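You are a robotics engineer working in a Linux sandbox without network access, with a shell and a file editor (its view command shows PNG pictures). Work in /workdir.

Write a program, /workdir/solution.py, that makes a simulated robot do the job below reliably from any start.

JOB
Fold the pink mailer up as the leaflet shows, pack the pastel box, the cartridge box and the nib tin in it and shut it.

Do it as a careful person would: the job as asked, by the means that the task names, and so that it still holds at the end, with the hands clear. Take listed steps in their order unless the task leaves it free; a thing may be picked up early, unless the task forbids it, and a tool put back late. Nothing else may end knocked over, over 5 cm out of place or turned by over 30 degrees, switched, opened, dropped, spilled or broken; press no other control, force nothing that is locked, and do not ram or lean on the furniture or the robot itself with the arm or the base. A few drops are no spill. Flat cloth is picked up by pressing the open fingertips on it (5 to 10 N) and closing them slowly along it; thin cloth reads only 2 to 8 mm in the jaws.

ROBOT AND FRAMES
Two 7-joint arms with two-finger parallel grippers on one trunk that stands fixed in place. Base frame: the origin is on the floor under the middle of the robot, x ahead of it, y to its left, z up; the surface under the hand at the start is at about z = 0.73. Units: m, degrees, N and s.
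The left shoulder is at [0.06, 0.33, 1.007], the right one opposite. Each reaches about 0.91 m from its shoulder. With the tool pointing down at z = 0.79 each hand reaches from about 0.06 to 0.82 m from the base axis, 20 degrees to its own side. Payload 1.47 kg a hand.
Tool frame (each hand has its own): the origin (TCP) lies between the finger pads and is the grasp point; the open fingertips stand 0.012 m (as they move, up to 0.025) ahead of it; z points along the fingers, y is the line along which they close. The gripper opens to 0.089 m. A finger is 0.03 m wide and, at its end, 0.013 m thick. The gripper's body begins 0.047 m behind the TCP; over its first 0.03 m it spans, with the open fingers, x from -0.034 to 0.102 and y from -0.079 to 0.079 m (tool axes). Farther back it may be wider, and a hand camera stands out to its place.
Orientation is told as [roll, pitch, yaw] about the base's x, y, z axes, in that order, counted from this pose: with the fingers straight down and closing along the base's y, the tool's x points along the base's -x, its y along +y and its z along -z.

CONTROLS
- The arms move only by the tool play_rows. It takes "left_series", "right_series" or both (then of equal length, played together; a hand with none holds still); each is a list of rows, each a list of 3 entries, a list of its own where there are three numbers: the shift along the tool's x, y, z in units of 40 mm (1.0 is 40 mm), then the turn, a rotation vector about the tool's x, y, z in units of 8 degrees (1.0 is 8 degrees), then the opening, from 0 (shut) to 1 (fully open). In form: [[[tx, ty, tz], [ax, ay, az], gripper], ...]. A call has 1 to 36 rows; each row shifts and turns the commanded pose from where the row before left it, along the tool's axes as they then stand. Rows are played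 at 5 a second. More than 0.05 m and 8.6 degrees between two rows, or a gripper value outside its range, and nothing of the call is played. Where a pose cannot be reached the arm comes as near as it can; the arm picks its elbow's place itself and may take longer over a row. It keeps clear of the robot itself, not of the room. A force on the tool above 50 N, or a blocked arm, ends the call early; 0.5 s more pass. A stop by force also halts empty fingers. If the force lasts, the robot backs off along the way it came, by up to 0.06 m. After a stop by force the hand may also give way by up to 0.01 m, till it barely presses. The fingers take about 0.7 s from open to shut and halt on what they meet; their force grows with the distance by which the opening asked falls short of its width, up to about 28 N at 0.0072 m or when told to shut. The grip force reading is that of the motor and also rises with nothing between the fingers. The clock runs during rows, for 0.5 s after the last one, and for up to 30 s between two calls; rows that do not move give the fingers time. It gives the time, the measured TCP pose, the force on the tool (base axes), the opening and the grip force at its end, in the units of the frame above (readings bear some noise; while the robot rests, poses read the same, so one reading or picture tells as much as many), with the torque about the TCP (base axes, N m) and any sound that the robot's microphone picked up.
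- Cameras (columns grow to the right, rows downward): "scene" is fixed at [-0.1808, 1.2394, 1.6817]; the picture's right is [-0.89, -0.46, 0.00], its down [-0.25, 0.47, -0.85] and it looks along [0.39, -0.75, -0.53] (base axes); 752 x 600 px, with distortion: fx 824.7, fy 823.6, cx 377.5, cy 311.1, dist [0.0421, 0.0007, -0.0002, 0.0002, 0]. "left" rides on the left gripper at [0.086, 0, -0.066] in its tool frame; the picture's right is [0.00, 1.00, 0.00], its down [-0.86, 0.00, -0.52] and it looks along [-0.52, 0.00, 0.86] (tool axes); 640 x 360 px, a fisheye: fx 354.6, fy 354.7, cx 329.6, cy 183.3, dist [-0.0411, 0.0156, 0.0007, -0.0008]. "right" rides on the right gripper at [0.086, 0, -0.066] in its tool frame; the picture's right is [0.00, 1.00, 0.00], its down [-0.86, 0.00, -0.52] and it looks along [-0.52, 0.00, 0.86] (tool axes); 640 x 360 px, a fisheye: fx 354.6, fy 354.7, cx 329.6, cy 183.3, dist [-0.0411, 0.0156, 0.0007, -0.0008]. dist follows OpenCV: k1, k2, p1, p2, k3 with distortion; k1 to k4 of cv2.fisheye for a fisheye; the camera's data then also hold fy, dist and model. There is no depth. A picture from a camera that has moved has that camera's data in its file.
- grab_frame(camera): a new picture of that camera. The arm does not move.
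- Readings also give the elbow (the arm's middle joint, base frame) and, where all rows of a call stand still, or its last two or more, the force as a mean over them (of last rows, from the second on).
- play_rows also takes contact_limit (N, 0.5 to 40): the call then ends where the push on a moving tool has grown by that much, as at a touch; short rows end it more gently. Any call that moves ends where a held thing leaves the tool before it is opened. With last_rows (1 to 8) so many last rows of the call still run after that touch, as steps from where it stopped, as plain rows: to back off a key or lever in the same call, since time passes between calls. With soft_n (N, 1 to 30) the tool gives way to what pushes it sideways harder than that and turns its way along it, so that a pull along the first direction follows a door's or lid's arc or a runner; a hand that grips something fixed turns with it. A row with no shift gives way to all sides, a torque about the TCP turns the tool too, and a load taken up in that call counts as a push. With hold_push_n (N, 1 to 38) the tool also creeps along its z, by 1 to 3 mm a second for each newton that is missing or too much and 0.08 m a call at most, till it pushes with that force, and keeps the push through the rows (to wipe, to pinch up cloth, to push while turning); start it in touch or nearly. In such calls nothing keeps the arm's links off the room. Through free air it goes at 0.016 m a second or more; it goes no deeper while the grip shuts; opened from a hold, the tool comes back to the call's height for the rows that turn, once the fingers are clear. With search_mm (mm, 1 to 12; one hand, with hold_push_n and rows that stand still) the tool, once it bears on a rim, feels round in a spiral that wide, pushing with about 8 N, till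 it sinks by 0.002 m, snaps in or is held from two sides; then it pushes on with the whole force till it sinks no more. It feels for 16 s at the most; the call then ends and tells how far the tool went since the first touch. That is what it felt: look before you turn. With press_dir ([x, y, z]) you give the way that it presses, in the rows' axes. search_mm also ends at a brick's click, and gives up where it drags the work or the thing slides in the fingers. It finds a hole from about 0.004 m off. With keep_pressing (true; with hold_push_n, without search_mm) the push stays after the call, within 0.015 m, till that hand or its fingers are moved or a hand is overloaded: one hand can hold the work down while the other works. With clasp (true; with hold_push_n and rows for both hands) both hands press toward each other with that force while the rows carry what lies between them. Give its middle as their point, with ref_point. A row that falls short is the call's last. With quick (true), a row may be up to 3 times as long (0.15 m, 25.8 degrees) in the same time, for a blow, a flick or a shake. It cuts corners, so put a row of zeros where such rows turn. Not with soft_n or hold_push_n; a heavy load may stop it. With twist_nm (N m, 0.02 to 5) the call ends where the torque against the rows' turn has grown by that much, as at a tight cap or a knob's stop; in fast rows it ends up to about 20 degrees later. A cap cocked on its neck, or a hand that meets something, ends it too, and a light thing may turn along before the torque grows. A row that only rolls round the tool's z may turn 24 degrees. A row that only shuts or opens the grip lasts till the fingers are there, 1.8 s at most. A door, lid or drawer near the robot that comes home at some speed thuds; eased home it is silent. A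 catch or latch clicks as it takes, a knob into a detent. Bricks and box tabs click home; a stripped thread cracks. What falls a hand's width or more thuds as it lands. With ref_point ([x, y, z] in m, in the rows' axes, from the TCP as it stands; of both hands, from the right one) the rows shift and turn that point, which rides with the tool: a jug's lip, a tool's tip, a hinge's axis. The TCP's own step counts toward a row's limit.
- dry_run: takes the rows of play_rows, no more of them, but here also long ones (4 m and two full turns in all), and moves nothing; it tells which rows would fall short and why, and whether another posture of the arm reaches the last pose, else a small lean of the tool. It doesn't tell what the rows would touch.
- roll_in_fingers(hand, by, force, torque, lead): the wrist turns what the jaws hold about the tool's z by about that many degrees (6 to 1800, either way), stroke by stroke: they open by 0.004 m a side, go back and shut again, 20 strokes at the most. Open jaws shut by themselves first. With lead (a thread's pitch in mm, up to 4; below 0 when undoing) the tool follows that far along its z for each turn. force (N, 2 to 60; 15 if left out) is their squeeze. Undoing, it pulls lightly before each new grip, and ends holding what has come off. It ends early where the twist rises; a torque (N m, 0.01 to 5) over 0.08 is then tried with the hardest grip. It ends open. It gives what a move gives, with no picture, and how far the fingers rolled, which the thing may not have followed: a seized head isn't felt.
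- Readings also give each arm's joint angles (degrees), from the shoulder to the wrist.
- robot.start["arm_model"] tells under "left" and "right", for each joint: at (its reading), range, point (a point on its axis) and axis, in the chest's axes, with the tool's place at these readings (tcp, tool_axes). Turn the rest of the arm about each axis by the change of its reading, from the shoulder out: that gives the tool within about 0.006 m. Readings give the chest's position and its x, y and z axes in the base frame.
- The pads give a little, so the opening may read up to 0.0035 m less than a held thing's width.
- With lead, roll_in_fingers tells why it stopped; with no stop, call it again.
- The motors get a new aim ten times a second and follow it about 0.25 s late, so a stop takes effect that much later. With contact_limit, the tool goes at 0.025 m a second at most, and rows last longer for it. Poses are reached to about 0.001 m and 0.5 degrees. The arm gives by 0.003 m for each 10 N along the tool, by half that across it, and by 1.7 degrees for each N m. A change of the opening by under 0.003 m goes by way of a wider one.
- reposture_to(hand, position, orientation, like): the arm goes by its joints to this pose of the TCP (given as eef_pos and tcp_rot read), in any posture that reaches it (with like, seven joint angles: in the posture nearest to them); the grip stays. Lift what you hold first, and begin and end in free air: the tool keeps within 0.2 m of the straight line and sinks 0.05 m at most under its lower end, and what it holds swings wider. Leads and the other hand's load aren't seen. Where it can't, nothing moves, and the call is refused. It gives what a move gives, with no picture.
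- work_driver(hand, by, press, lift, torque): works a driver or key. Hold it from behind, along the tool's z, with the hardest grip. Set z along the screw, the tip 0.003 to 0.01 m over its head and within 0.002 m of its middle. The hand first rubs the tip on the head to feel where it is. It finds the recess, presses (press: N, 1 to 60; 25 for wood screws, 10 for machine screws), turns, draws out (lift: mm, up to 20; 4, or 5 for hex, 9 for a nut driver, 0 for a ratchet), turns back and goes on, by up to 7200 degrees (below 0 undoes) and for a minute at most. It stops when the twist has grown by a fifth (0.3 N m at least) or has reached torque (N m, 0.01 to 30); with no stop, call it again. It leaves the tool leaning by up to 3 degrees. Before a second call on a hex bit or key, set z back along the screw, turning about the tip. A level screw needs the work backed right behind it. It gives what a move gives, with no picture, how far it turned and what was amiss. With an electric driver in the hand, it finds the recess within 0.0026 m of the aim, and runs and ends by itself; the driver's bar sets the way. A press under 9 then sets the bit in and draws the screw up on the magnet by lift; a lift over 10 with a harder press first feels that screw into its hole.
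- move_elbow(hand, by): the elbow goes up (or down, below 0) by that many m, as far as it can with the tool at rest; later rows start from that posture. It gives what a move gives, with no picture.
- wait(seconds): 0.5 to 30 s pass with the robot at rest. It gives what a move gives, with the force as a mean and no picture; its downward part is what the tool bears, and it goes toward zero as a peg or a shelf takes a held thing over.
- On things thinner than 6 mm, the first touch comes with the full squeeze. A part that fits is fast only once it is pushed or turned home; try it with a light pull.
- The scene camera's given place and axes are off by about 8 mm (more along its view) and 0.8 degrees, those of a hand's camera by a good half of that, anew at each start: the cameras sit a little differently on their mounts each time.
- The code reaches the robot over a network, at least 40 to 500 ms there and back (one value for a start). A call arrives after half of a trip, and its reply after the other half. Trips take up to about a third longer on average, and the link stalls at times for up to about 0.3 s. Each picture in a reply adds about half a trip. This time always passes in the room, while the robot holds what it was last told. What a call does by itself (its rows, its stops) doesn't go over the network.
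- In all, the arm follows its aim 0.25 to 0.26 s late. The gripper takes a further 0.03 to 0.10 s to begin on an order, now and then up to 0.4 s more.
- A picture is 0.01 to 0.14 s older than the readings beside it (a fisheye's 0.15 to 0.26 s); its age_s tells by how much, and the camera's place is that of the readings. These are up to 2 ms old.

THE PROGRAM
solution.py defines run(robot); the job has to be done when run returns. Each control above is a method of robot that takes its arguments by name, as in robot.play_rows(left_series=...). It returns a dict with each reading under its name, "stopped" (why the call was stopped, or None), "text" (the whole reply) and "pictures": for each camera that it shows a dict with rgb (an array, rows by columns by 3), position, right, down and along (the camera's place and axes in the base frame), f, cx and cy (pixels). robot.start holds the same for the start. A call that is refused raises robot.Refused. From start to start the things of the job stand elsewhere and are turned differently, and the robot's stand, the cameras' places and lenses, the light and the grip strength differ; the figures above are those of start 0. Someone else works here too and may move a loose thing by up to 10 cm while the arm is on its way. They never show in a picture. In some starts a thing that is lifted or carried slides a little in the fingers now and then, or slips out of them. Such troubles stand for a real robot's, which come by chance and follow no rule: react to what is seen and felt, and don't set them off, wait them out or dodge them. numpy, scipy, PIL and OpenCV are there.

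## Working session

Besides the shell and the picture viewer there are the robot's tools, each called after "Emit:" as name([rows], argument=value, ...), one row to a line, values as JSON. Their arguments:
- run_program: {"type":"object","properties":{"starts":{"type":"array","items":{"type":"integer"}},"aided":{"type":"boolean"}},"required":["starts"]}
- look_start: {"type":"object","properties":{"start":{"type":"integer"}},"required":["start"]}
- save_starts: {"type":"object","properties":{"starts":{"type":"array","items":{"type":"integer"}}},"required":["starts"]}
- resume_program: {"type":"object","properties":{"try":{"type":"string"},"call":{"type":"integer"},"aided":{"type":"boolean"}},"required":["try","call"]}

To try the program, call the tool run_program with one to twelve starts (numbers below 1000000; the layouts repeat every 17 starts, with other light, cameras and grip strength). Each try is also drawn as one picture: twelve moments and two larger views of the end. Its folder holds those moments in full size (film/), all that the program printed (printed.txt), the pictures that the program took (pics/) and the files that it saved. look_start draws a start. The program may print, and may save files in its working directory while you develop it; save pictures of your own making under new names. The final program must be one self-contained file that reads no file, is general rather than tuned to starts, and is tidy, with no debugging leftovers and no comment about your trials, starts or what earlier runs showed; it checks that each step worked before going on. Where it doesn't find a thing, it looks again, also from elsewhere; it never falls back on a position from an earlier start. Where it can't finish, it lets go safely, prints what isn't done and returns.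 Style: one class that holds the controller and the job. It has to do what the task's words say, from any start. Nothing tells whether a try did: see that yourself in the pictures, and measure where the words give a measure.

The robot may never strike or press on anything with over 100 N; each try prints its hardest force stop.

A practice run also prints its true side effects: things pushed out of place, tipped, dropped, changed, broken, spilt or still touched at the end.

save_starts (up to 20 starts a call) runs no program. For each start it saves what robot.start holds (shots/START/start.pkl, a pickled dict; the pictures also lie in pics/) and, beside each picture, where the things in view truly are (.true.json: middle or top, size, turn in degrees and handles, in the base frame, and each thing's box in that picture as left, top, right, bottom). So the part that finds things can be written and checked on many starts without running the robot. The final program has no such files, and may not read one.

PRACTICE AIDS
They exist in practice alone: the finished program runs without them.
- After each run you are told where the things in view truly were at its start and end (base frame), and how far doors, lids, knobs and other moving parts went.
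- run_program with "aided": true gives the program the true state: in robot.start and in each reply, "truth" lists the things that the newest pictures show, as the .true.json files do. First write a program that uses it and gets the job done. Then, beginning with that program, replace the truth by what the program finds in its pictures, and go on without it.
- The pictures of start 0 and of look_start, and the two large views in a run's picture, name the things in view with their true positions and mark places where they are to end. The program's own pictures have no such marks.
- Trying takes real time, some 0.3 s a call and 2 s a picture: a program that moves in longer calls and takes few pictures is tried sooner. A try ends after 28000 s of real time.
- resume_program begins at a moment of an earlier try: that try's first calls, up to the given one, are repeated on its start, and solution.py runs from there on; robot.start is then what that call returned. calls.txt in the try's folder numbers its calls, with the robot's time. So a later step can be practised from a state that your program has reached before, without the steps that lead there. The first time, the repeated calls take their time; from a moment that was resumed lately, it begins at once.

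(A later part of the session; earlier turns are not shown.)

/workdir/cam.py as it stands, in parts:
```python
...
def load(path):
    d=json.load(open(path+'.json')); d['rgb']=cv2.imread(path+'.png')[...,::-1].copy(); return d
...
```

```bash
cd /workdir; cut -c1-400 runs/089_start0/log.txt | sed -e 's/q=\[[^]]*\] el=\[[^]]*\]//' | head -50
```

```text
l t=277.9 aim=[474.   31.1 775.5] err=[0.2 1.4 1.5] F=[-0.2 -0.8 -0.5] gap=11.9  | [ 481.4 -264.3  923.8] [0.1 0.1 0.2] 
l t=280.6 aim=[472.8  31.9 750.5] err=[ 1.4 -0.3 10.7] F=[-4.3  2.5 20.4] gap=12.9  | [ 481.1 -264.2  924. ] [ 0.4  0.9 -1. ] 
l t=282.1 aim=[471.7  32.6 748. ] err=[ 2.3 -1.  13.2] F=[-3.5  2.5 21.5] gap=12.4  | [ 481.1 -264.2  924. ] [ 0.1 -0.4 -0.1] 
l t=283.3 aim=[470.9  33.2 745.8] err=[ 3.1 -1.6 15.4] F=[-2.6  1.4 24.9] gap=12.4  | [ 481.1 -264.2  924. ] [-0.3  0.  -0.5] 
r t=288.4 aim=[ 502.7 -220.5  854. ] err=[ 0.1  0.4 -0. ] F=[-0.5 -0.1  0.5] gap=33.4  | [474.1  31.6 761.2] [-3.8  1.  25.8] 
r t=290.6 aim=[ 496.5 -110.6  794. ] err=[-0.3  0.7  0.3] F=[-0.1  0.7 -0.4] gap=33.4  | [474.1  31.6 761.2] [-2.5  1.4 25.1] 
r t=295.3 aim=[ 500.6 -110.5  775.9] err=[ 1.  -0.4  1.2] F=[ 0.1  0.4 -0.5] gap=16.0  | [474.3  31.  761.4] [-2.1 -0.1 24.3] 
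r t=300.2 aim=[ 460.6 -111.3  775.9] err=[-0.3 -0.1  0. ] F=[-0.5 -0.1  0.5] gap=16.0  | [476.2  31.3 761.2] [ 1.1 -1.  22.4] 
r t=303.4 aim=[ 480.6 -110.9  776.9] err=[ 0.4 -0.4  1.1] F=[ 0.6 -0.2  1.8] gap=3.2  | [476.   31.3 761.1] [-0.1 -0.9 22.9] 
r t=306.0 aim=[ 480.6 -110.9  768.9] err=[0.6 1.2 8.5] F=[-7.1 -3.4 20.4] gap=3.2  | [476.1  31.4 761.2] [ 1.5 -0.8 22. ] 
r t=307.6 aim=[ 480.6 -110.9  765.9] err=[ 1.1  1.2 10.3] F=[-8.3 -3.8 23.5] gap=3.2  | [476.6  31.3 761.1] [ 2.7 -1.4 21.6] 
r t=309.3 aim=[ 480.6 -110.9  763.2] err=[ 1.7  0.9 12.2] F=[-6.4 -3.4 23.5] gap=3.2  | [477.1  31.4 761.2] [ 3.2 -1.7 21. ] 
r t=310.8 aim=[ 480.6 -110.9  761.3] err=[ 1.9  1.  13.7] F=[-6.8 -3.2 25.1] gap=3.2  | [477.3  31.5 761.3] [ 3.3 -1.6 21.2] 
r t=312.2 aim=[ 480.6 -110.9  759.8] err=[ 1.7  1.2 14.5] F=[-8.9 -4.  28.5] gap=3.2  | [477.3  31.5 761.2] [ 4.2 -1.5 21. ] 
r t=314.1 aim=[ 482.3 -109.7  771.3] err=[ 0.1 -0.5  3. ] F=[-0.3 -1.1  5. ] gap=3.2  | [477.4  31.5 761.2] [ 3.1 -1.3 20.9] 
l t=317.1 aim=[477.4  31.5 831.2] err=[-2.2 -0.1  1.7] F=[-0.9 -0.4 -0.5] gap=11.7  | [ 482.4 -110.1  774.3] [ 0.2 -0.5  5.1] 
l t=319.9 aim=[479.2 215.2 925.1] err=[-0.9 -0.7  0.4] F=[0.  0.6 0.2] gap=11.7  | [ 482.5 -109.9  774.3] [-0.9 -0.5  5.3] 
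l t=325.1 aim=[555.6 153.  776.3] err=[-1.1  1.4  2.2] F=[-0.3  0.9 -1. ] gap=0.1  | [ 482.5 -109.7  774.2] [-0.5 -0.5  4.4] 
l t=329.5 aim=[512.8  56.  766.8] err=[0.2 4.3 3.7] F=[-2.   7.9  6.9] gap=0.1  | [ 483.5 -113.2  773.4] [ 1.  -5.   3.5] 
l t=333.0 aim=[475.2 139.5 781.8] err=[-2.4  1.8 -1.1] F=[-0.1 -0.4  0.7] gap=0.1  | [ 482.1 -109.7  773.6] [-1.8 -0.6  4. ] 
l t=336.6 aim=[388.7  94.3 802.7] err=[-2.   0.7  1.3] F=[ 0.6 -0.1 -0.2] gap=50.3  | [ 482.4 -109.9  773.9] [-1.   0.   4.9] 
l t=341.0 aim=[459.2  30.  777. ] err=[-1.1 -0.   0.1] F=[ 0.   0.1 -0.1] gap=11.1  | [ 482.7 -109.7  772.8] [-0.1 -0.   0.1] 
l t=344.0 aim=[471.  103.2 776.2] err=[-2.1  0.5  0.5] F=[ 0.1  0.4 -0.4] gap=38.3  | [ 482.7 -109.7  772.8] [ 0.4 -0.3  1. ] 
l t=347.8 aim=[599.4 160.  773.1] err=[-2.3  1.8 -1.3] F=[-0.3 -0.4 -0.5] gap=0.0  | [ 482.7 -109.7  772.9] [-0.5 -0.1  0.7] 
l t=350.4 aim=[599.1 160.1 752.1] err=[-0.4  0.9  2.3] F=[ 0.7 -0.4  2.6] gap=0.0  | [ 482.7 -109.7  772.9] [-0.   0.2  0.3] 
l t=352.7 aim=[594.8 150.  752.1] err=[-0.2  3.2  2.4] F=[1.4 4.3 4. ] gap=0.0  | [ 482.4 -110.2  772.7] [-0.4 -2.1  0.2] 
l t=354.3 aim=[593.8 147.7 752.4] err=[0.2 4.  2. ] F=[2.9 5.3 1.9] gap=0.0  | [ 481.7 -111.2  772.2] [-2.2 -3.4  0.5] 
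l t=355.8 aim=[593.1 146.1 752.3] err=[0.9 5.6 2. ] F=[1.8 6.1 4. ] gap=0.0  | [ 481.7 -111.1  772.2] [-2.2 -3.5  0.2] 
l t=357.2 aim=[592.5 144.7 752.5] err=[0.6 6.7 2.1] F=[3.5 5.8 1.7] gap=0.0  | [ 481.6 -111.6  772.1] [-2.8 -4.5  0.1] 
l t=358.7 aim=[592.  143.6 752.4] err=[1.3 6.7 2.2] F=[3.  6.7 2.2] gap=0.0  | [ 481.5 -112.   772. ] [-2.8 -4.8  0.8] 
l t=360.2 aim=[591.6 142.7 752.3] err=[1.6 7.4 2.3] F=[3.5 7.6 3.5] gap=0.0  | [ 481.4 -112.   772. ] [-3.  -5.2  0.8] 
l t=365.9 aim=[573.2  98.9 754.6] err=[-0.5  1.7  0.2] F=[ 2.   3.1 -0.1] gap=0.0  | [ 482.3 -110.7  772.7] [-1.8 -2.9 -0.1] 
l t=368.1 aim=[572.1  96.2 754.6] err=[0.2 3.2 0.2] F=[ 2.5  4.3 -0.1] gap=0.0  | [ 482.1 -111.5  772.2] [-2.  -3.5  0.7] 
l t=369.8 aim=[571.2  94.2 754.6] err=[0.9 3.6 0.6] F=[ 2.6  5.1 -0.2] gap=0.0  | [ 481.4 -112.1  771.8] [-2.8 -4.8  0.9] 
l t=371.2 aim=[570.8  93.4 754.6] err=[1.3 4.4 0.6] F=[ 2.9  5.3 -0.2] gap=0.0  | [ 481.4 -112.1  771.8] [-3.1 -4.7  1. ] 
l t=375.4 aim=[547.9  46.7 800.8] err=[0. 0. 0.] F=[0.  0.7 0.2] gap=0.0  | [ 482.7 -108.1  773. ] [-0.2  0.3 -1.3] stopped in row 15 (right hand): the held thing left the tool; the commanded pose is now the measured one
r t=376.5 aim=[ 482.3 -109.7  771.3] err=[-0.4  0.  -1. ] F=[ 0.9 -0.1  0.5] gap=0.0  | [547.5  46.3 801. ] [ 0.1 -0.4 -0.8] 
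l t=377.6 aim=[552.8  51.2 799.3] err=[-0.7 -0.4  0.2] F=[0.3 0.4 0.6] gap=0.0  | [ 482.  -109.8  770.5] [ 0.5 -0.4 -0.5] 
l t=380.6 aim=[590.8 165.3 864.4] err=[-1.7 -2.  -2.5] F=[-0.1  0.2 -0.8] gap=0.0  | [ 482.1 -109.7  770.4] [-0.1  0.  -0.6] 
l t=385.9 aim=[559.3  81.6 807. ] err=[ 0.1 -1.2 -1.4] F=[0.7 0.1 0.6] gap=54.3  | [ 481.9 -109.6  770.6] [-0.7  0.6  0.2] 
l t=390.8 aim=[521.8 -54.  793.8] err=[ 7.7 10.4 13.8] F=[ 5.1 22.  18.4] gap=40.0  | [ 477.1 -124.1  759.9] [ -4.5 -22.   -7.3] 
l t=395.4 aim=[541.  -44.9 777.3] err=[-0.3 -4.2 30.8] F=[-0.9 28.9 27.9] gap=4.9  | [ 480.7 -128.1  759.6] [  1.3 -25.6  -7. ] 
l t=397.4 aim=[540.8 -44.8 777.5] err=[-1.9 -4.9 30.4] F=[-0.3 25.6 21.9] gap=8.2  | [ 480.4 -128.2  759.7] [ -0.  -26.5  -7.8] 
l t=399.9 aim=[540.4 -46.  761.5] err=[-2.4 -0.9 27.1] F=[ 3.5 26.7 17.4] gap=8.2  | [ 479.4 -127.8  759.9] [ -2.1 -28.1  -7. ] 
l t=401.9 aim=[540.4 -46.  758.5] err=[-1.9 -0.2 24.8] F=[ 4.2 26.6 14.4] gap=8.2  | [ 478.6 -127.3  760.1] [ -3.5 -26.9 -12.7] 
l t=404.2 aim=[540.4 -46.  755.5] err=[-0.1 -1.6 28.8] F=[ 4.1 27.7 14.9] gap=8.2  | [ 478.3 -127.3  760.1] [ -4.2 -27.6 -12. ] 
l t=406.2 aim=[540.4 -46.  752.5] err=[-0.9 -1.7 25. ] F=[ 5.9 27.8 12.7] gap=8.2  | [ 477.9 -127.5  760.2] [ -5.1 -27.9 -10.4] 
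l t=408.0 aim=[540.4 -46.  750.5] err=[-1.  -1.4 21.5] F=[ 5.8 26.7 10. ] gap=8.2  | [ 477.6 -126.8  760.8] [ -5.9 -27.1  -9.7] 
l t=410.8 aim=[530.1 -35.1 817.1] err=[0. 0. 0.] F=[1.8 0.1 0.4] gap=23.8  | [ 481.8 -116.6  773.4] [ 0.6 -1.1 -0.6] left hand out of reach, approached as far as the arm can: row 8 (row 8: the arm would meet the other arm; short by 0.012 m and 0.0 degrees) stopped in
```

```bash
cd /workdir; tail -5 runs/071_start0/printed.txt | cut -c1-300; echo; cat runs/071_start0/printed.txt | cut -c1-250 | head -30; echo; cat runs/087_start0/printed.txt | cut -c1-250 | head -30; echo;  cat runs/091_start0/printed.txt | cut -c1-250 | head -30
```

```text
   at [383.6 -24. ] -89.4 tilt 0 t=198 lbe=-15 rbe=-31 rfe=-21 (bw~144)
   at [383.4 -24. ] -89.4 tilt 0 t=198 lbe=-17 low=-2 rbe=-31 rfe=-21 (bw~144)
   at [382.7 -23.7] -89.8 tilt 0 t=215 lbe=-6 lfe=-20 (bw~78)
   at [382.7 -23.7] -89.8 tilt 0 t=215 lbe=-6 lfe=-20 (bw~78)
MARK walls 217.4

restored 0.7
   at [307. -22.] -91.0 tilt 0 t=90 
   at [307.8 -21.9] -90.9 tilt 0 t=100 
   preload r tip [ -3.3   0.4 -13.2] err [ 1.2  0.2 -0.1] gap 88.6/0 F [4.2 0.2 0.5]
   deep r tip [-84.6  -1.5  22.7] err [ 1.8 -1.4  6.6] gap 89.7/2 F [ 9.8  3.1 18.9]
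   at [310.8 -23.4] -89.1 tilt 0 t=116 fw=154 lfe=-52 rfe=-52
   at [310.6 -23. ] -89.0 tilt 0 t=128 lfe=-27 rfe=-27
   grip r tip [ 29.3 -48.5  23.7] err [-0.7  0.5  1.9] gap 2.9/26 F [-0.4 -0.1  0.3]
   at [385.4 -25.2] -90.2 tilt 0 t=143 lfe=-27 rfe=-27
MARK front 145.1
   at [386. -26.] -90.0 tilt 0 t=154 fw=81 lfe=-27
   preload r tip [ -1.4   1.3 -20.3] err [2.6 1.6 2.1] gap 57.6/4 F [6.8 0.7 3.1]
   grip r tip [ 0.3  2.5 23.4] err [0.3 2.6 3.6] gap 3.2/25 F [4.3 2.2 1.7]
   deep r tip [-15.7 -13.9  24.3] err [2.  0.3 6. ] gap 11.4/28 F [5.7 1.9 6.4]
   at [383.6 -24. ] -89.4 tilt 0 t=198 lbe=-15 rbe=-31 rfe=-21 (bw~144)
   at [383.4 -24. ] -89.4 tilt 0 t=198 lbe=-17 low=-2 rbe=-31 rfe=-21 (bw~144)
   at [382.7 -23.7] -89.8 tilt 0 t=215 lbe=-6 lfe=-20 (bw~78)
   at [382.7 -23.7] -89.8 tilt 0 t=215 lbe=-6 lfe=-20 (bw~78)
MARK walls 217.4

restored 1.3
   at [483. -24.] -89.0 tilt 0 t=274 lbe=-9 lfe=-8 rbe=83 rfe=93 (bw~68)
   at [484. -24.] -88.8 tilt 0 t=283 bw=69 fw=82 lfe=-8 rbe=83 rfe=93
   ear l tip [70.  31.5 14.7] err [ 0.9 -2.4 -0.2] gap 0.1/23 F [ 0.5 -0.3  0.6]
   at [488. -26.] -91.2 tilt 0 t=291 bw=75 fw=82 lbe=142 lfe=-8 rbe=83 rfe=93
   at [488. -26.] -91.2 tilt 0 t=295 bw=75 fw=82 lbe=75 lfe=-8 rbe=83 rfe=93
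   ear l tip [ 62.3 -48.3  22. ] err [ 1.1 -3.7  0.1] gap 12.0/2 F [ 2.6 -3.8  0.1]
   at [489.  -26.4] -91.9 tilt 0 t=303 bw=75 fw=84 lbe=75 lfe=171 rbe=83 rfe=93
   at [489.7 -25.8] -92.9 tilt 0 t=306 bw=75 fw=82 lbe=75 lfe=93 rbe=83 rfe=93
   preload l tip [  0.4   2.8 -23. ] err [6.6 2.4 1. ] gap 0.1/22 F [8.8 0.8 1.9]
   stood l tip [77.4 -1.   1.4] err [ 3.3 -0.9 -0.1] gap 0.1/21 F [ 4.5 -1.9  0.3]
   at [490.  -26.4] -93.1 tilt 0 t=325 bw=75 fw=82 lbe=75 lfe=93 liw=75 low=5 lwt=11 rbe=83 rfe=93
   bitten l tip [77.4 -1.1  1.7] err [ 5.7 -1.   0.2] gap 0.1/22 F [ 9.1 -0.4  1.7]
   up l tip [23.  -1.8 44. ] err [ 0.8 -1.8 -0.9] gap 0.1/22 F [ 1.1 -0.6 -0.3]
   at [490.  -26.4] -93.1 tilt 0 t=331 bw=74 fw=82 lbe=87 lfe=93 liw=40 low=83 lwt=3 rbe=83 rfe=93
   at [489.9 -26.5] -93.1 tilt 0 t=335 bw=74 fw=82 lfe=93 liw=40 rbe=83 rfe=93
MARK raised 336.5
   rolled l tip [69.6 11.6 47.1] err [-1.4 -0.4  1.1] gap 40.6/1 F [-0.  -1.9  1.1]
   at [490.  -26.2] -93.1 tilt 0 t=346 bw=73 fw=81 lbe=90 lfe=93 liw=117 low=90 lwt=9 rbe=83 rfe=93
   at [490. -27.] -93.2 tilt 0 t=351 bw=73 fw=81 lbe=89 lfe=93 liw=119 low=88 lwt=8 rfe=93
   clamp r tip [84.2  3.1 14.3] err [-1.8  2.8  8.5] gap 3.1/25 F [ 2.6 -3.2 18.1]
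   at [490.  -26.9] -93.2 tilt 0 t=362 fw=92 lbe=89 lfe=93 liw=120 low=89 lwt=7 rbe=91 rfe=91 (bw~83)
   again r tip [84.9  1.2 21.6] err [-1.1  1.  -1.2] gap 3.1/25 F [ 0.2 -0.   0.1]
   at [490.3 -27. ] -93.4 tilt 0 t=366 lbe=89 lfe=93 liw=120 low=89 lwt=7 rbe=90 rfe=90 (bw~81)
   down r tip [84.2  1.2 21.4] err [-1.8  1.1  3.4] gap 3.1/26 F [ 1.  -4.   8.1]
   down r tip [83.   1.8 21.1] err [-3.   1.5  7.7] gap 3.1/26 F [ 2.5 -6.2 16.7]
   down r tip [83.5  2.4 17.5] err [-2.5  1.9  8.2] gap 3.1/25 F [ 2.2 -4.3 17.2]
   at [490.7 -26.3] -92.9 tilt 0 t=372 lbe=89 lfe=93 liw=119 low=90 lwt=7 rbe=91 rfe=91 (bw~85)
   at [490.7 -26.3] -92.9 tilt 0 t=372 lbe=89 lfe=93 liw=119 low=90 lwt=7 rbe=91 rfe=91 (bw~85)
MARK clamped 374.7

restored 0.6
   at [489.9 -26.8] -93.1 tilt 0 t=336 bw=73 fw=82 lbe=76 lfe=92 liw=40 rbe=83 rfe=93
   rolled l tip [71.4 12.3 46.6] err [0.3 0.3 0.7] gap 40.1/0 F [ 0.1 -0.1  1.7]
   at [490.  -26.6] -93.1 tilt 0 t=347 bw=72 fw=82 lbe=89 lfe=92 liw=119 low=88 lwt=9 rbe=83 rfe=93
   at [490.1 -27.5] -93.1 tilt 0 t=353 bw=72 fw=82 lbe=88 lfe=92 liw=121 low=87 lwt=8 rfe=93
   swung r tip [85.4 20.7 21.3] err [-0.6  0.6  0. ] gap 16.1/0 F [0.1 0.1 0.1]
   at [489.7 -28. ] -93.4 tilt 0 t=365 lbe=89 lfe=89 liw=123 low=86 lwt=7 rbe=83 rfe=93 (bw~84)
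   swung r tip [ 84.9 -19.9  21.3] err [-1.1  0.  -0. ] gap 16.1/0 F [-0.  -0.1  0. ]
   at [489.2 -28. ] -93.7 tilt 0 t=370 fw=82 lbe=89 lfe=89 liw=122 low=86 lwt=7 rbe=83 rfe=90 (bw~83)
   both r tip [85.   1.  23.2] err [-1.   1.   0.4] gap 3.5/25 F [ 0.7 -0.3  2.2]
   at [489. -28.] -93.2 tilt 0 t=373 lbe=89 lfe=89 liw=122 low=86 lwt=7 rbe=90 rfe=90 (bw~82)
   down r tip [84.2  1.2 23.2] err [-1.8  1.1  8.4] gap 3.5/25 F [ 2.4 -5.9 18.3]
   down r tip [84.4  1.6 19.5] err [-1.6  1.5  7.7] gap 3.5/25 F [ 3.4 -5.9 18.3]
   down r tip [84.3  1.7 19.5] err [-1.7  1.6  8.5] gap 3.5/25 F [ 3.  -5.2 17.3]
   down r tip [84.1  2.5 18.7] err [-1.9  2.3  8.5] gap 3.5/26 F [ 3.7 -5.5 19.1]
   held r tip [83.5  2.8 18.5] err [-0.6  0.3  3.8] gap 3.5/26 F [ 3.2 -0.7  9. ]
   at [490. -27.] -93.2 tilt 0 t=382 lbe=89 lfe=89 liw=121 low=87 lwt=7 rbe=92 rfe=92 (bw~86)
   at [490. -27.] -93.2 tilt 0 t=382 lbe=89 lfe=89 liw=121 low=87 lwt=7 rbe=91 rfe=92 (bw~86)
MARK clamped 384.0
   squeezed l tip [86.  27.2 29. ] err [ 0.5 -1.1  0.4] gap 11.5/28 F [-0.7 -1.3  3.4]
   at [492. -25.] -93.9 tilt 0 t=387 lbe=90 lfe=90 liw=125 low=91 lwt=52 rbe=90 rfe=90 (bw~87)
   pressed l tip [87.  27.5 22.6] err [ 2.5 -0.4  9.8] gap 9.3/6 F [ 4.5 -5.3 19.6]
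   at [492. -25.] -93.9 tilt 0 t=393 lbe=90 lfe=90 liw=119 low=90 lwt=59 rbe=90 rfe=90 (bw~86)
  ! left 394.4 stopped in row 3 (left hand): the held thing left the tool; the commanded pose is now the measured one
  ! left 397.5 heard: click
   pressed l tip [86.  27.7 20.2] err [ 1.6 -0.2 10.4] gap 9.3/6 F [ 3.5 -7.1 25. ]
   at [492. -26.] -93.9 tilt 0 t=398 lbe=89 lfe=89 liw=94 low=90 lwt=86 rbe=91 rfe=91 (bw~87)
   at [490.9 -24.1] -93.0 tilt 0 t=414 lwt=87 rbe=84 rfe=91 (bw~87)
MARK left done 415.8
   at [487.8 -23.4] -92.9 tilt 0 t=426 bw=83 fw=82 lfe=90 liw=94 low=89 lwt=85 rbe=83 rfe=91
```

```bash
cd /workdir; sed -n 1,30p runs/091_start0/log.txt | sed -e 's/q=\[[^]]*\] el=\[[^]]*\]//' | cut -c1-200; python3 - <<'E'
import pickle
L=pickle.load(open('/workdir/runs/112_start0/looks.pkl','rb'))
for l in L[-1:]:
    for k,v in l['truth'].items(): print(k,{a:b for a,b in v.items() if a not in('box',)})
E
```

```text
l t=341.4 aim=[492.2 185.3 807. ] err=[-1.9  0.8  1.2] F=[-0.1 -0.8 -0.3] gap=53.5  | [480.1 -67.1 761.2] [ 0.5 -2.  24. ] 
l t=347.0 aim=[489.6  44.6 793.8] err=[0.4 0.3 0.7] F=[-0.1  0.1  1.7] gap=40.1  | [480.  -67.1 761.2] [ 0.5 -1.5 23.4] 
r t=350.2 aim=[480.  -67.1 831.2] err=[ 1.4 -0.2  1.9] F=[ 0.  -0.5  0. ] gap=11.4  | [490.3  44.9 794. ] [-0.2  0.9  1.1] 
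r t=353.1 aim=[ 477.1 -266.2  925.1] err=[-2.  -1.7 -2.2] F=[-0.3 -0.8  0.1] gap=11.4  | [490.3  44.6 794.1] [-0.1  0.   0. ] 
r t=358.1 aim=[ 494.5 -224.   854. ] err=[-0.4  0.6 -0.5] F=[ 0.  -0.2 -0.3] gap=33.6  | [490.5  44.8 794. ] [ 0.1 -0.2  0. ] 
r t=360.3 aim=[ 496.9 -114.   794.1] err=[0.  1.  0.6] F=[ 0.5  0.4 -0.5] gap=33.6  | [490.6  45.1 794.4] [-0.4  0.2  0.2] 
r t=365.0 aim=[ 500.4 -114.1  775.9] err=[0.6 0.5 0. ] F=[ 0.1 -0.1  0.1] gap=16.1  | [490.6  45.1 794.2] [-0.1  0.2  0.3] 
r t=369.8 aim=[ 465.5 -112.3  776.4] err=[ 0.1  1.1 -0. ] F=[-0.1  0.   0. ] gap=16.1  | [490.6  45.1 794.4] [-0.4  0.1  0.8] 
r t=373.0 aim=[ 482.9 -113.2  777.3] err=[1.1 0.9 0.4] F=[-0.3 -0.7  2.2] gap=3.5  | [490.5  45.1 794.4] [-0.1  0.3  0.7] 
r t=375.6 aim=[ 482.9 -113.2  769.3] err=[1.2 1.7 8.4] F=[-6.1 -2.1 18.3] gap=3.5  | [490.5  45.1 794.4] [0.7 0.2 0. ] 
r t=377.2 aim=[ 482.9 -113.2  766.3] err=[1.6 1.5 7.7] F=[-6.  -3.1 18.3] gap=3.5  | [490.4  45.1 794.5] [0.  0.5 0.3] 
r t=378.7 aim=[ 482.9 -113.2  765.5] err=[1.7 1.6 8.5] F=[-5.4 -2.7 17.3] gap=3.5  | [490.4  45.1 794.5] [0.2 0.5 0.2] 
r t=380.1 aim=[ 482.9 -113.2  764.7] err=[2.4 1.8 8.5] F=[-5.7 -3.4 19.1] gap=3.5  | [490.4  45.1 794.5] [0.  0.9 0.5] 
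r t=381.6 aim=[ 485.3 -111.4  769.2] err=[0.3 0.6 3.8] F=[-0.9 -3.2  9. ] gap=3.5  | [490.5  45.1 794.4] [0.  0.  0.2] 
l t=387.4 aim=[506.2  57.3 777.3] err=[-1.1  0.6  0.4] F=[-1.3 -0.6  3.4] gap=11.5  | [ 486.7 -109.6  773. ] [-0.1 -0.9  7.3] 
l t=390.1 aim=[505.9  57.3 777.5] err=[-1.3  0.8  0.2] F=[-0.1  0.  -0.3] gap=11.9  | [ 486.7 -109.4  772.9] [-0.2 -0.7  6.9] 
l t=392.6 aim=[505.9  56.1 761.5] err=[-0.3  2.5  9.8] F=[-5.1  4.8 19.6] gap=9.3  | [ 486.9 -109.8  772.9] [ 0.4 -0.7  6.3] 
l t=394.4 aim=[505.2  58.  770.5] err=[0. 0. 0.] F=[0.1 1.5 0.7] gap=9.3  | [ 486.3 -110.6  772.9] [-0.6 -1.8  0.2] stopped in row 3 (left hand): the held thing left the tool; the commanded pose is no
r t=395.6 aim=[ 485.3 -111.4  769.2] err=[1.4 1.1 3.7] F=[ 0.7 -2.8  7.6] gap=3.5  | [505.2  58.1 770.6] [-0.4  2.5  1.4] 
l t=397.5 aim=[505.9  56.1 758.5] err=[-0.2  1.6 10.4] F=[-6.9  3.9 25. ] gap=9.3  | [ 486.7 -110.3  772.9] [ 0.9 -1.9  6.5] heard: click
l t=401.2 aim=[463.6 166.2 948.6] err=[ 0.  -1.6 -1. ] F=[-0.2  0.8  0.7] gap=23.4  | [ 486.6 -109.9  772.8] [ 0.6 -2.5  8. ] 
l t=406.3 aim=[503.4 222.2 985.1] err=[-0.1  0.8  0.1] F=[-0.5  0.5  1.2] gap=23.4  | [ 486.5 -109.7  772.8] [ 0.9 -1.4  7.6] 
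r t=409.7 aim=[ 480.6 -219.5  872.8] err=[ 0.4  0.3 -3. ] F=[0.8 0.4 0.1] gap=24.2  | [503.3 222.1 985.2] [ 0.4 -0.5  1. ] 
r t=413.9 aim=[ 477.3 -267.1  925.1] err=[-0.1  0.7 -1.4] F=[-0.1 -0.1  0. ] gap=24.2  | [503.3 222.1 985.2] [-0.1 -0.1  0. ] 
l t=419.3 aim=[484.8  12.8 776.2] err=[-1.  -0.2  1.2] F=[ 0.5 -0.4  0.2] gap=11.7  | [ 476.8 -266.2  923.9] [-0.2  0.2  0.9] 
l t=422.4 aim=[483.6  13.7 751.2] err=[ 5.9 -2.3 15.9] F=[ 0.   2.  23.9] gap=15.1  | [ 476.9 -266.   924.2] [ 1.1 -0.1 -0.2] 
l t=423.7 aim=[483.6  14.2 749.8] err=[ 6.3 -2.9 17.1] F=[ 0.   0.  24.2] gap=15.7  | [ 476.8 -266.   924.2] [-0.5 -0.2  1.3] 
l t=425.5 aim=[483.6  14.2 748.5] err=[ 6.8 -0.9 11.9] F=[ 1.   0.9 17.9] gap=11.9  | [ 476.9 -266.   924.1] [-0.8  0.9  0.4] 
r t=428.9 aim=[ 471.1 -251.3  773.1] err=[ 1.   0.9 -2.6] F=[-0.3  0.   0.7] gap=0.0  | [490.4  13.2 760.4] [ 0.   0.9 17.3] 
r t=431.6 aim=[ 470.8 -251.4  752.1] err=[0.9 1.3 2.3] F=[-0.8  0.7  6.3] gap=0.0  | [490.4  13.2 760.4] [ 1.   1.9 17.1] 
pink mailer {'name': 'pink mailer', 'centre': [0.426, -0.047, 0.731], 'size': [0.176, 0.098, 0.003], 'yaw': -60.0, 'tilt': 0, 'foot_top_z': [0.73, 0.733]}
pastel box {'name': 'pastel box', 'centre': [0.293, 0.072, 0.739], 'size': [0.078, 0.05, 0.018], 'yaw': -52.0, 'tilt': 180, 'foot_top_z': [0.73, 0.748]}
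inside {'name': 'pink mailer inside', 'top': [0.429, -0.045, 0.733], 'size': [0.132, 0.071], 'yaw': -60.0}
cartridge box {'name': 'cartridge box', 'centre': [0.416, -0.05, 0.741], 'size': [0.058, 0.04, 0.017], 'yaw': -149.0, 'tilt': 0, 'foot_top_z': [0.733, 0.75]}
nib tin {'name': 'nib tin', 'centre': [0.419, -0.06, 0.758], 'size': [0.06, 0.036, 0.017], 'yaw': 31.0, 'tilt': 0, 'foot_top_z': [0.75, 0.767]}
right wing {'name': 'pink mailer right lid wing', 'centre': [0.491, -0.121, 0.814], 'handles': [[0.493, -0.141, 0.82]], 'moves': 'turns', 'axis': [0.7, 0.4, -0.6], 'pivot': [0.483, -0.103, 0.813], 'now': -0.2, 'shut_open': [90.0, 0.0]}
tuck {'name': 'pink mailer tuck flap', 'centre': [0.401, -0.061, 0.864], 'handles': [[0.394, -0.065, 0.878]], 'moves': 'turns', 'axis': [0.49, -0.87, 0.0], 'pivot': [0.411, -0.056, 0.842], 'now': -25.2, 'shut_open': [90.0, 0.0]}
right inner wall {'name': 'pink mailer right inner wall', 'centre': [0.5, -0.177, 0.774], 'handles': [[0.5, -0.178, 0.793]], 'moves': 'turns', 'axis': [-0.87, -0.49, 0.0], 'pivot': [0.499, -0.175, 0.747], 'now': 53.5, 'shut_open': [90.0, 0.0]}
right front ear {'name': 'pink mailer right front ear', 'centre': [0.432, -0.149, 0.764], 'handles': [[0.447, -0.146, 0.769]], 'moves': 'turns', 'axis': [-0.46, -0.26, 0.85], 'pivot': [0.412, -0.152, 0.756], 'now': 72.1, 'shut_open': [90.0, 0.0]}
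right wall top {'name': 'pink mailer right wall top', 'centre': [0.498, -0.173, 0.745], 'moves': 'turns', 'axis': [-0.87, -0.49, 0.0], 'pivot': [0.496, -0.17, 0.743], 'now': 20.2, 'shut_open': [90.0, 0.0]}
left wing {'name': 'pink mailer left lid wing', 'centre': [0.397, 0.048, 0.816], 'handles': [[0.382, 0.06, 0.824]], 'moves': 'turns', 'axis': [-0.7, -0.4, 0.6], 'pivot': [0.407, 0.031, 0.813], 'now': -7.5, 'shut_open': [90.0, 0.0]}
lid {'name': 'pink mailer lid', 'centre': [0.443, -0.037, 0.814], 'moves': 'turns', 'axis': [0.49, -0.87, 0.0], 'pivot': [0.476, -0.018, 0.786], 'now': 62.7, 'shut_open': [90.0, 0.0]}
right back ear {'name': 'pink mailer right back ear', 'centre': [0.5, -0.11, 0.761], 'handles': [[0.489, -0.121, 0.759]], 'moves': 'turns', 'axis': [-0.14, -0.08, -0.99], 'pivot': [0.515, -0.094, 0.759], 'now': 73.2, 'shut_open': [90.0, 0.0]}
right outer wall {'name': 'pink mailer right outer wall', 'centre': [0.483, -0.147, 0.737], 'moves': 'turns', 'axis': [-0.87, -0.49, 0.0], 'pivot': [0.47, -0.124, 0.731], 'now': 12.4, 'shut_open': [90.0, 0.0]}
left inner wall {'name': 'pink mailer left inner wall', 'centre': [0.361, 0.067, 0.787], 'handles': [[0.365, 0.06, 0.805]], 'moves': 'turns', 'axis': [0.87, 0.49, 0.0], 'pivot': [0.356, 0.076, 0.762], 'now': 57.2, 'shut_open': [90.0, 0.0]}
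front wall {'name': 'pink mailer front wall', 'centre': [0.371, -0.078, 0.755], 'moves': 'turns', 'axis': [-0.49, 0.87, 0.0], 'pivot': [0.383, -0.071, 0.731], 'now': 58.4, 'shut_open': [90.0, 0.0]}
```

```bash
cd /workdir; awk '/MARK after fold_ears/,/SEE 243/' runs/112_start1/log.txt | cut -c1-230 | sed -n 12,50p; sed -n 1,60p kin.py
```

```text
  215 l t=548 raise_side:967<fold_sides:1156 tip=[-230.1  -15.3  108.2] err=[-0.1 -0.3 -1.8] F=[ 0.4 -0.3  0.3] gap=0.0 q=[24, 5, 6, 130, -1, 46, 123] el=1294 oF=[-0.3 -0.9 24.5]
  216 l t=550 fly:377<fold_sides:1158 tip=[-139.7  -68.9  196.6] err=[ 0.3  1.1 -0.7] F=[ 0.2 -0.4  0.3] gap=89.0 q=[32, 1, 12, 120, 0, 58, 171] el=1303 oF=[ 0.9 -0.7 24.6]
SEE 217 l fold_sides:1158 [ 472.3 -128.   -88.1] err [-0.3 -0.7 -0.3] q=0.88/0.5 fw=75/76 bw=62/65 l=5/1 rfe=90/93 rbe=73/80 lfe=94/92 lbe=82/80 low=36/ lwt=31/ liw=79/
  218 l t=556 fly:377<roll_side:1010 tip=[-201.6    3.6   60.9] err=[ 0.6 -0.3 -0.9] F=[ 0.4 -0.  -0.8] gap=54.0 q=[-12, 30, 48, 158, 17, -48, 17] el=1244 oF=[ 0.1 -0.9 25.5]
  219 l t=561 roll_side:1013<fold_sides:1159 tip=[-70.8  10.9  45.1] err=[ 0.1 -1.1 -0.8] F=[-0.9 -1.9  1.1] gap=40.3 q=[44, 47, 27, 102, 93, -55, -49] el=1172 oF=[ 0.4 -0.7 24.9]
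!  220 right let_go:872<fold_sides:1161 stopped in row 6 (right hand): the held thing left the tool; the commanded pose is now the measured one
  220 r t=563 let_go:872<fold_sides:1161 tip=[31.7 -5.4 13.8] err=[0. 0. 0.] F=[-1.1  0.5  1. ] gap=11.6 q=[-16, 17, 31, 139, 36, 25, 67] el=1274 oF=[ 0.1 -0.9  1.6]
  221 l t=565 let_go:872<fold_sides:1161 tip=[-71.6  12.2  46.2] err=[-0.6  0.3  0.3] F=[0.1 0.1 0.2] gap=40.3 q=[44, 47, 27, 103, 93, -55, -49] el=1172 oF=[-0.1  0.3  0.5]
  222 r t=566 let_go:872<fold_sides:1161 tip=[33.4 -8.3 76.7] err=[ 0.8 -1.8 -1.8] F=[ 0.1 -0.5  0.3] gap=11.6 q=[-17, 6, 31, 139, 36, 37, 71] el=1298 oF=[0.1 1.1 0.5]
  223 r t=569 fly:377<fold_sides:1162 tip=[141.2 -71.7 195.8] err=[ 1.2 -1.6 -1.4] F=[ 0.3 -0.4  0.4] gap=88.6 q=[-14, -23, 22, 142, 10, 60, 124] el=1295 oF=[ 0.1 -0.2  0.4]
SEE 224 r fold_sides:1162 [ 470.7 -128.7  -88.8] err [-0.3 -0.2  0. ] q=0.86/0.3 fw=73/76 bw=64/65 l=-1/1 rfe=84/93 rbe=73/80 lfe=92/88 lbe=80/88 low=70/87 lwt=73/7 liw=87/121
  225 r t=574 fly:377<clamp_ears:978 tip=[196.4  18.3  98.3] err=[ 0.4 -1.6 -1.7] F=[-1.9  0.7  0.3] gap=34.5 q=[-83, -33, 85, 142, 54, 41, 141] el=1256 oF=[ 0.4 -0.3  1.2]
  226 r t=576 clamp_ears:979<fold_sides:1163 tip=[87.2 13.4 37.4] err=[ 1.1 -2.4 -2.6] F=[ 0.1 -0.2 -0.5] gap=34.5 q=[-84, -38, 104, 139, 64, 37, 151] el=1229 oF=[-0.7  0.7  0.5]
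  227 r t=582 clamp_ears:983<fold_sides:1163 tip=[86.6 17.9 19.1] err=[ 0.6 -2.  -2.2] F=[ 0.1 -0.   0.1] gap=15.8 q=[-88, -39, 110, 139, 68, 34, 148] el=1222 oF=[ 0.2 -0.   0.9]
!  228 right clamp_ears:983<fold_sides:1163 right hand out of reach, approached as far as the arm can: row 2 (row 2: the arm would meet the other arm; short by 0.014 m and 1.0 degrees)
  228 r t=583 clamp_ears:983<fold_sides:1163 tip=[ 86.3 -12.7  23.5] err=[0. 0. 0.] F=[0.4 0.4 0.7] gap=22.1 q=[-80, -37, 104, 144, 67, 33, 149] el=1234 oF=[-0.3 -1.   0.8]
  229 r t=586 clamp_ears:984<fold_sides:1163 tip=[86.4  0.3 22.7] err=[ 0.3  0.3 -0.1] F=[ 0.5 -0.3 -0.1] gap=3.2 q=[-87, -40, 106, 138, 62, 41, 153] el=1224 oF=[-0.3 -0.1  0.6]
  230 r t=588 clamp_ears:986<fold_sides:1163 tip=[86.9  1.  20.6] err=[0.8 1.  5.8] F=[ 0.6 -5.7 15.3] gap=3.2 q=[-87, -40, 107, 138, 62, 40, 152] el=1221 oF=[-0.4  1.   0.5]
  231 r t=589 clamp_ears:991<fold_sides:1163 tip=[86.7  1.6 18.5] err=[0.6 1.5 6.1] F=[ 0.8 -3.9 14.6] gap=3.2 q=[-88, -40, 108, 138, 63, 40, 152] el=1219 oF=[-0.5  0.3  0.6]
  232 r t=591 clamp_ears:992<fold_sides:1163 tip=[86.9  2.2 18.3] err=[0.2 0.7 3.8] F=[ 1.2 -4.4 10.6] gap=3.2 q=[-88, -40, 108, 138, 63, 40, 152] el=1222 oF=[-0.8  1.   1. ]
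  233 l t=594 latch_side:1018<fold_sides:1164 tip=[-85.6  27.3  29.4] err=[-0.1 -1.   0.6] F=[ 1.9 -1.5  1. ] gap=9.1 q=[42, 48, 25, 105, 89, -52, -46] el=1170 oF=[-1.2 -0.2  8. ]
  234 l t=596 latch_side:1020<fold_sides:1164 tip=[-85.2  27.   29. ] err=[ 0.2 -1.1  0.1] F=[ 2.9 -0.6  0.1] gap=10.8 q=[42, 48, 25, 105, 89, -52, -46] el=1170 oF=[-1.9 -0.2  7.8]
  235 l t=598 latch_side:1022<fold_sides:1164 tip=[-85.8  28.4  22.3] err=[-1.5  0.4  9.4] F=[-3.1 -3.8 16.8] gap=9.1 q=[43, 49, 25, 104, 88, -52, -46] el=1163 oF=[-1.6  1.5  7.1]
  236 l t=600 latch_side:1022<fold_sides:1164 tip=[-85.7  28.5  21.9] err=[-1.4  0.5 12. ] F=[-3.5 -4.2 20.4] gap=9.7 q=[43, 49, 25, 104, 89, -52, -46] el=1163 oF=[-1.4  1.4  6.4]
  237 l t=602 latch_side:1022<fold_sides:1164 tip=[-85.4  28.5  21.3] err=[-1.1  0.6 14.5] F=[-4.7 -5.5 25.4] gap=9.7 q=[43, 49, 25, 104, 89, -52, -46] el=1164 oF=[-1.7  0.6  5.9]
  238 l t=603 latch_side:1022<fold_sides:1164 tip=[-85.1  28.6  20.9] err=[-0.8  0.7 17.1] F=[-6.6 -6.1 29.4] gap=9.7 q=[42, 49, 25, 104, 89, -52, -46] el=1161 oF=[-1.3  1.3  6.7]
  239 l t=604 latch_side:1022<fold_sides:1164 tip=[-85.   28.9  20.3] err=[-0.7  1.1 18.6] F=[-7.6 -6.3 33.9] gap=9.7 q=[42, 49, 25, 104, 89, -52, -46] el=1161 oF=[-1.1  1.   5.2]
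!  240 left latch_side:1025<fold_sides:1164 left hand out of reach, approached as far as the arm can: row 9 (row 9: the arm would meet the other arm; short by 0.026 m and 0.0 degrees)
  240 l t=607 latch_side:1025<fold_sides:1164 tip=[-93.4 -11.  111.5] err=[0. 0. 0.] F=[ 0.1 -0.   0.5] gap=24.2 q=[41, 34, 31, 111, 100, -55, -54] el=1222 oF=[-1.5 -0.1  6.2]
  241 l t=612 latch_side:1027<fold_sides:1164 tip=[-250.     0.   230.1] err=[-0.   0.   0.1] F=[0. 0. 0.] gap=24.2 q=[26, -3, 1, 118, 0, 66, 118] el=1299 oF=[-0.7  0.5  7.5]
  242 l t=614 fly:377<fold_sides:1166 tip=[-139.7  -69.9  196.9] err=[ 0.3  0.1 -0.4] F=[ 0.5 -0.2 -0.3] gap=88.9 q=[33, 1, 11, 121, 0, 58, 170] el=1298 oF=[-0.8  0.9  6.9]
SEE 243 l fold_sides:1166 [ 480.1 -110.1  -90.2] err [-19.9   0.1  -0.2] q=0.63/0.4 fw=72/82 bw=84/81 l=7/-1 rfe=89/90 rbe=73/91 lfe=95/88 lbe=81/ low=86/ lwt=83/ liw=97/75
from core import *
class Chain:
    def __init__(s,start,h):
        m=start['arm_model'][h]; C=vec(*start['chest position']); A=np.array(start['chest axes']).T
        s.at=vec(*m['at']); s.range=np.array(m['range']); s.point=1000*(C+np.array(m['point'])@A.T); s.axis=np.array(m['axis'])@A.T
        s.axis/=np.linalg.norm(s.axis,axis=1)[:,None]
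        s.tcp=1000*(C+A@m['tcp']); s.R=A@np.array(m['tool_axes']).T
    def forward(s,q):
        R,t,pts,axes=np.eye(3),np.zeros(3),[],[]
        for p,a,d in zip(s.point,s.axis,q-s.at):
            pts.append(R@p+t); axes.append(R@a); T=turn(a,d); t=t+R@(p-T@p); R=R@T
        return R@s.tcp+t,R@s.R,np.array(pts),np.array(axes)
    def inverse(s,goal,q,q3=0):
        q=np.array(q,float); q[2]=q3; free=[0,1,3,4,5,6]
        for _ in range(60):
            p,R,pts,axes=s.forward(q)
            e=np.r_[goal.p-p,4*rotvec(goal.R@R.T)]
            if np.abs(e).max()<0.05: return q
            J=np.r_[np.radians(np.cross(axes,p-pts)).T,4*axes.T][:,free]
            d=np.linalg.solve(J.T@J+0.05*np.eye(6),J.T@e); q[free]+=d*min(1,20/np.abs(d).max())
        return None
if __name__=='__main__':
    import pickle
    for i in range(17):
        st=pickle.load(open(f'shots/{i}/start.pkl','rb'))
        print(i,[(np.round(vec(*st[h+'_eef_pos'])*1000).astype(int).tolist(),round(st[h+'_tcp_rot'][2]),np.round(st[h+'_joint angles']).astype(int).tolist()) for h in HANDS],st['chest position'],st['chest axes'][0]) if i<8 else 0
    st=pickle.load(open('shots/0/start.pkl','rb')); C={h:Chain(st,h) for h in HANDS}
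    print(C['left'].forward(vec(37,15,1,138,8,25,18))[:2],C['right'].forward(vec(-106,-21,135,130,33,51,20))[0])
    B=Frame(vec(0,0,730),0)
    for h,sg in (('left',1),('right',-1)):
        for x,y in ((350,-100),(450,-100),(550,-100),(750,-100),(450,100),(450,-300)):
            q=C[h].inverse(B.pose(x,y,10,0),vec(30,10,0,130,0,30,0)); print(h,x,y,q)
```

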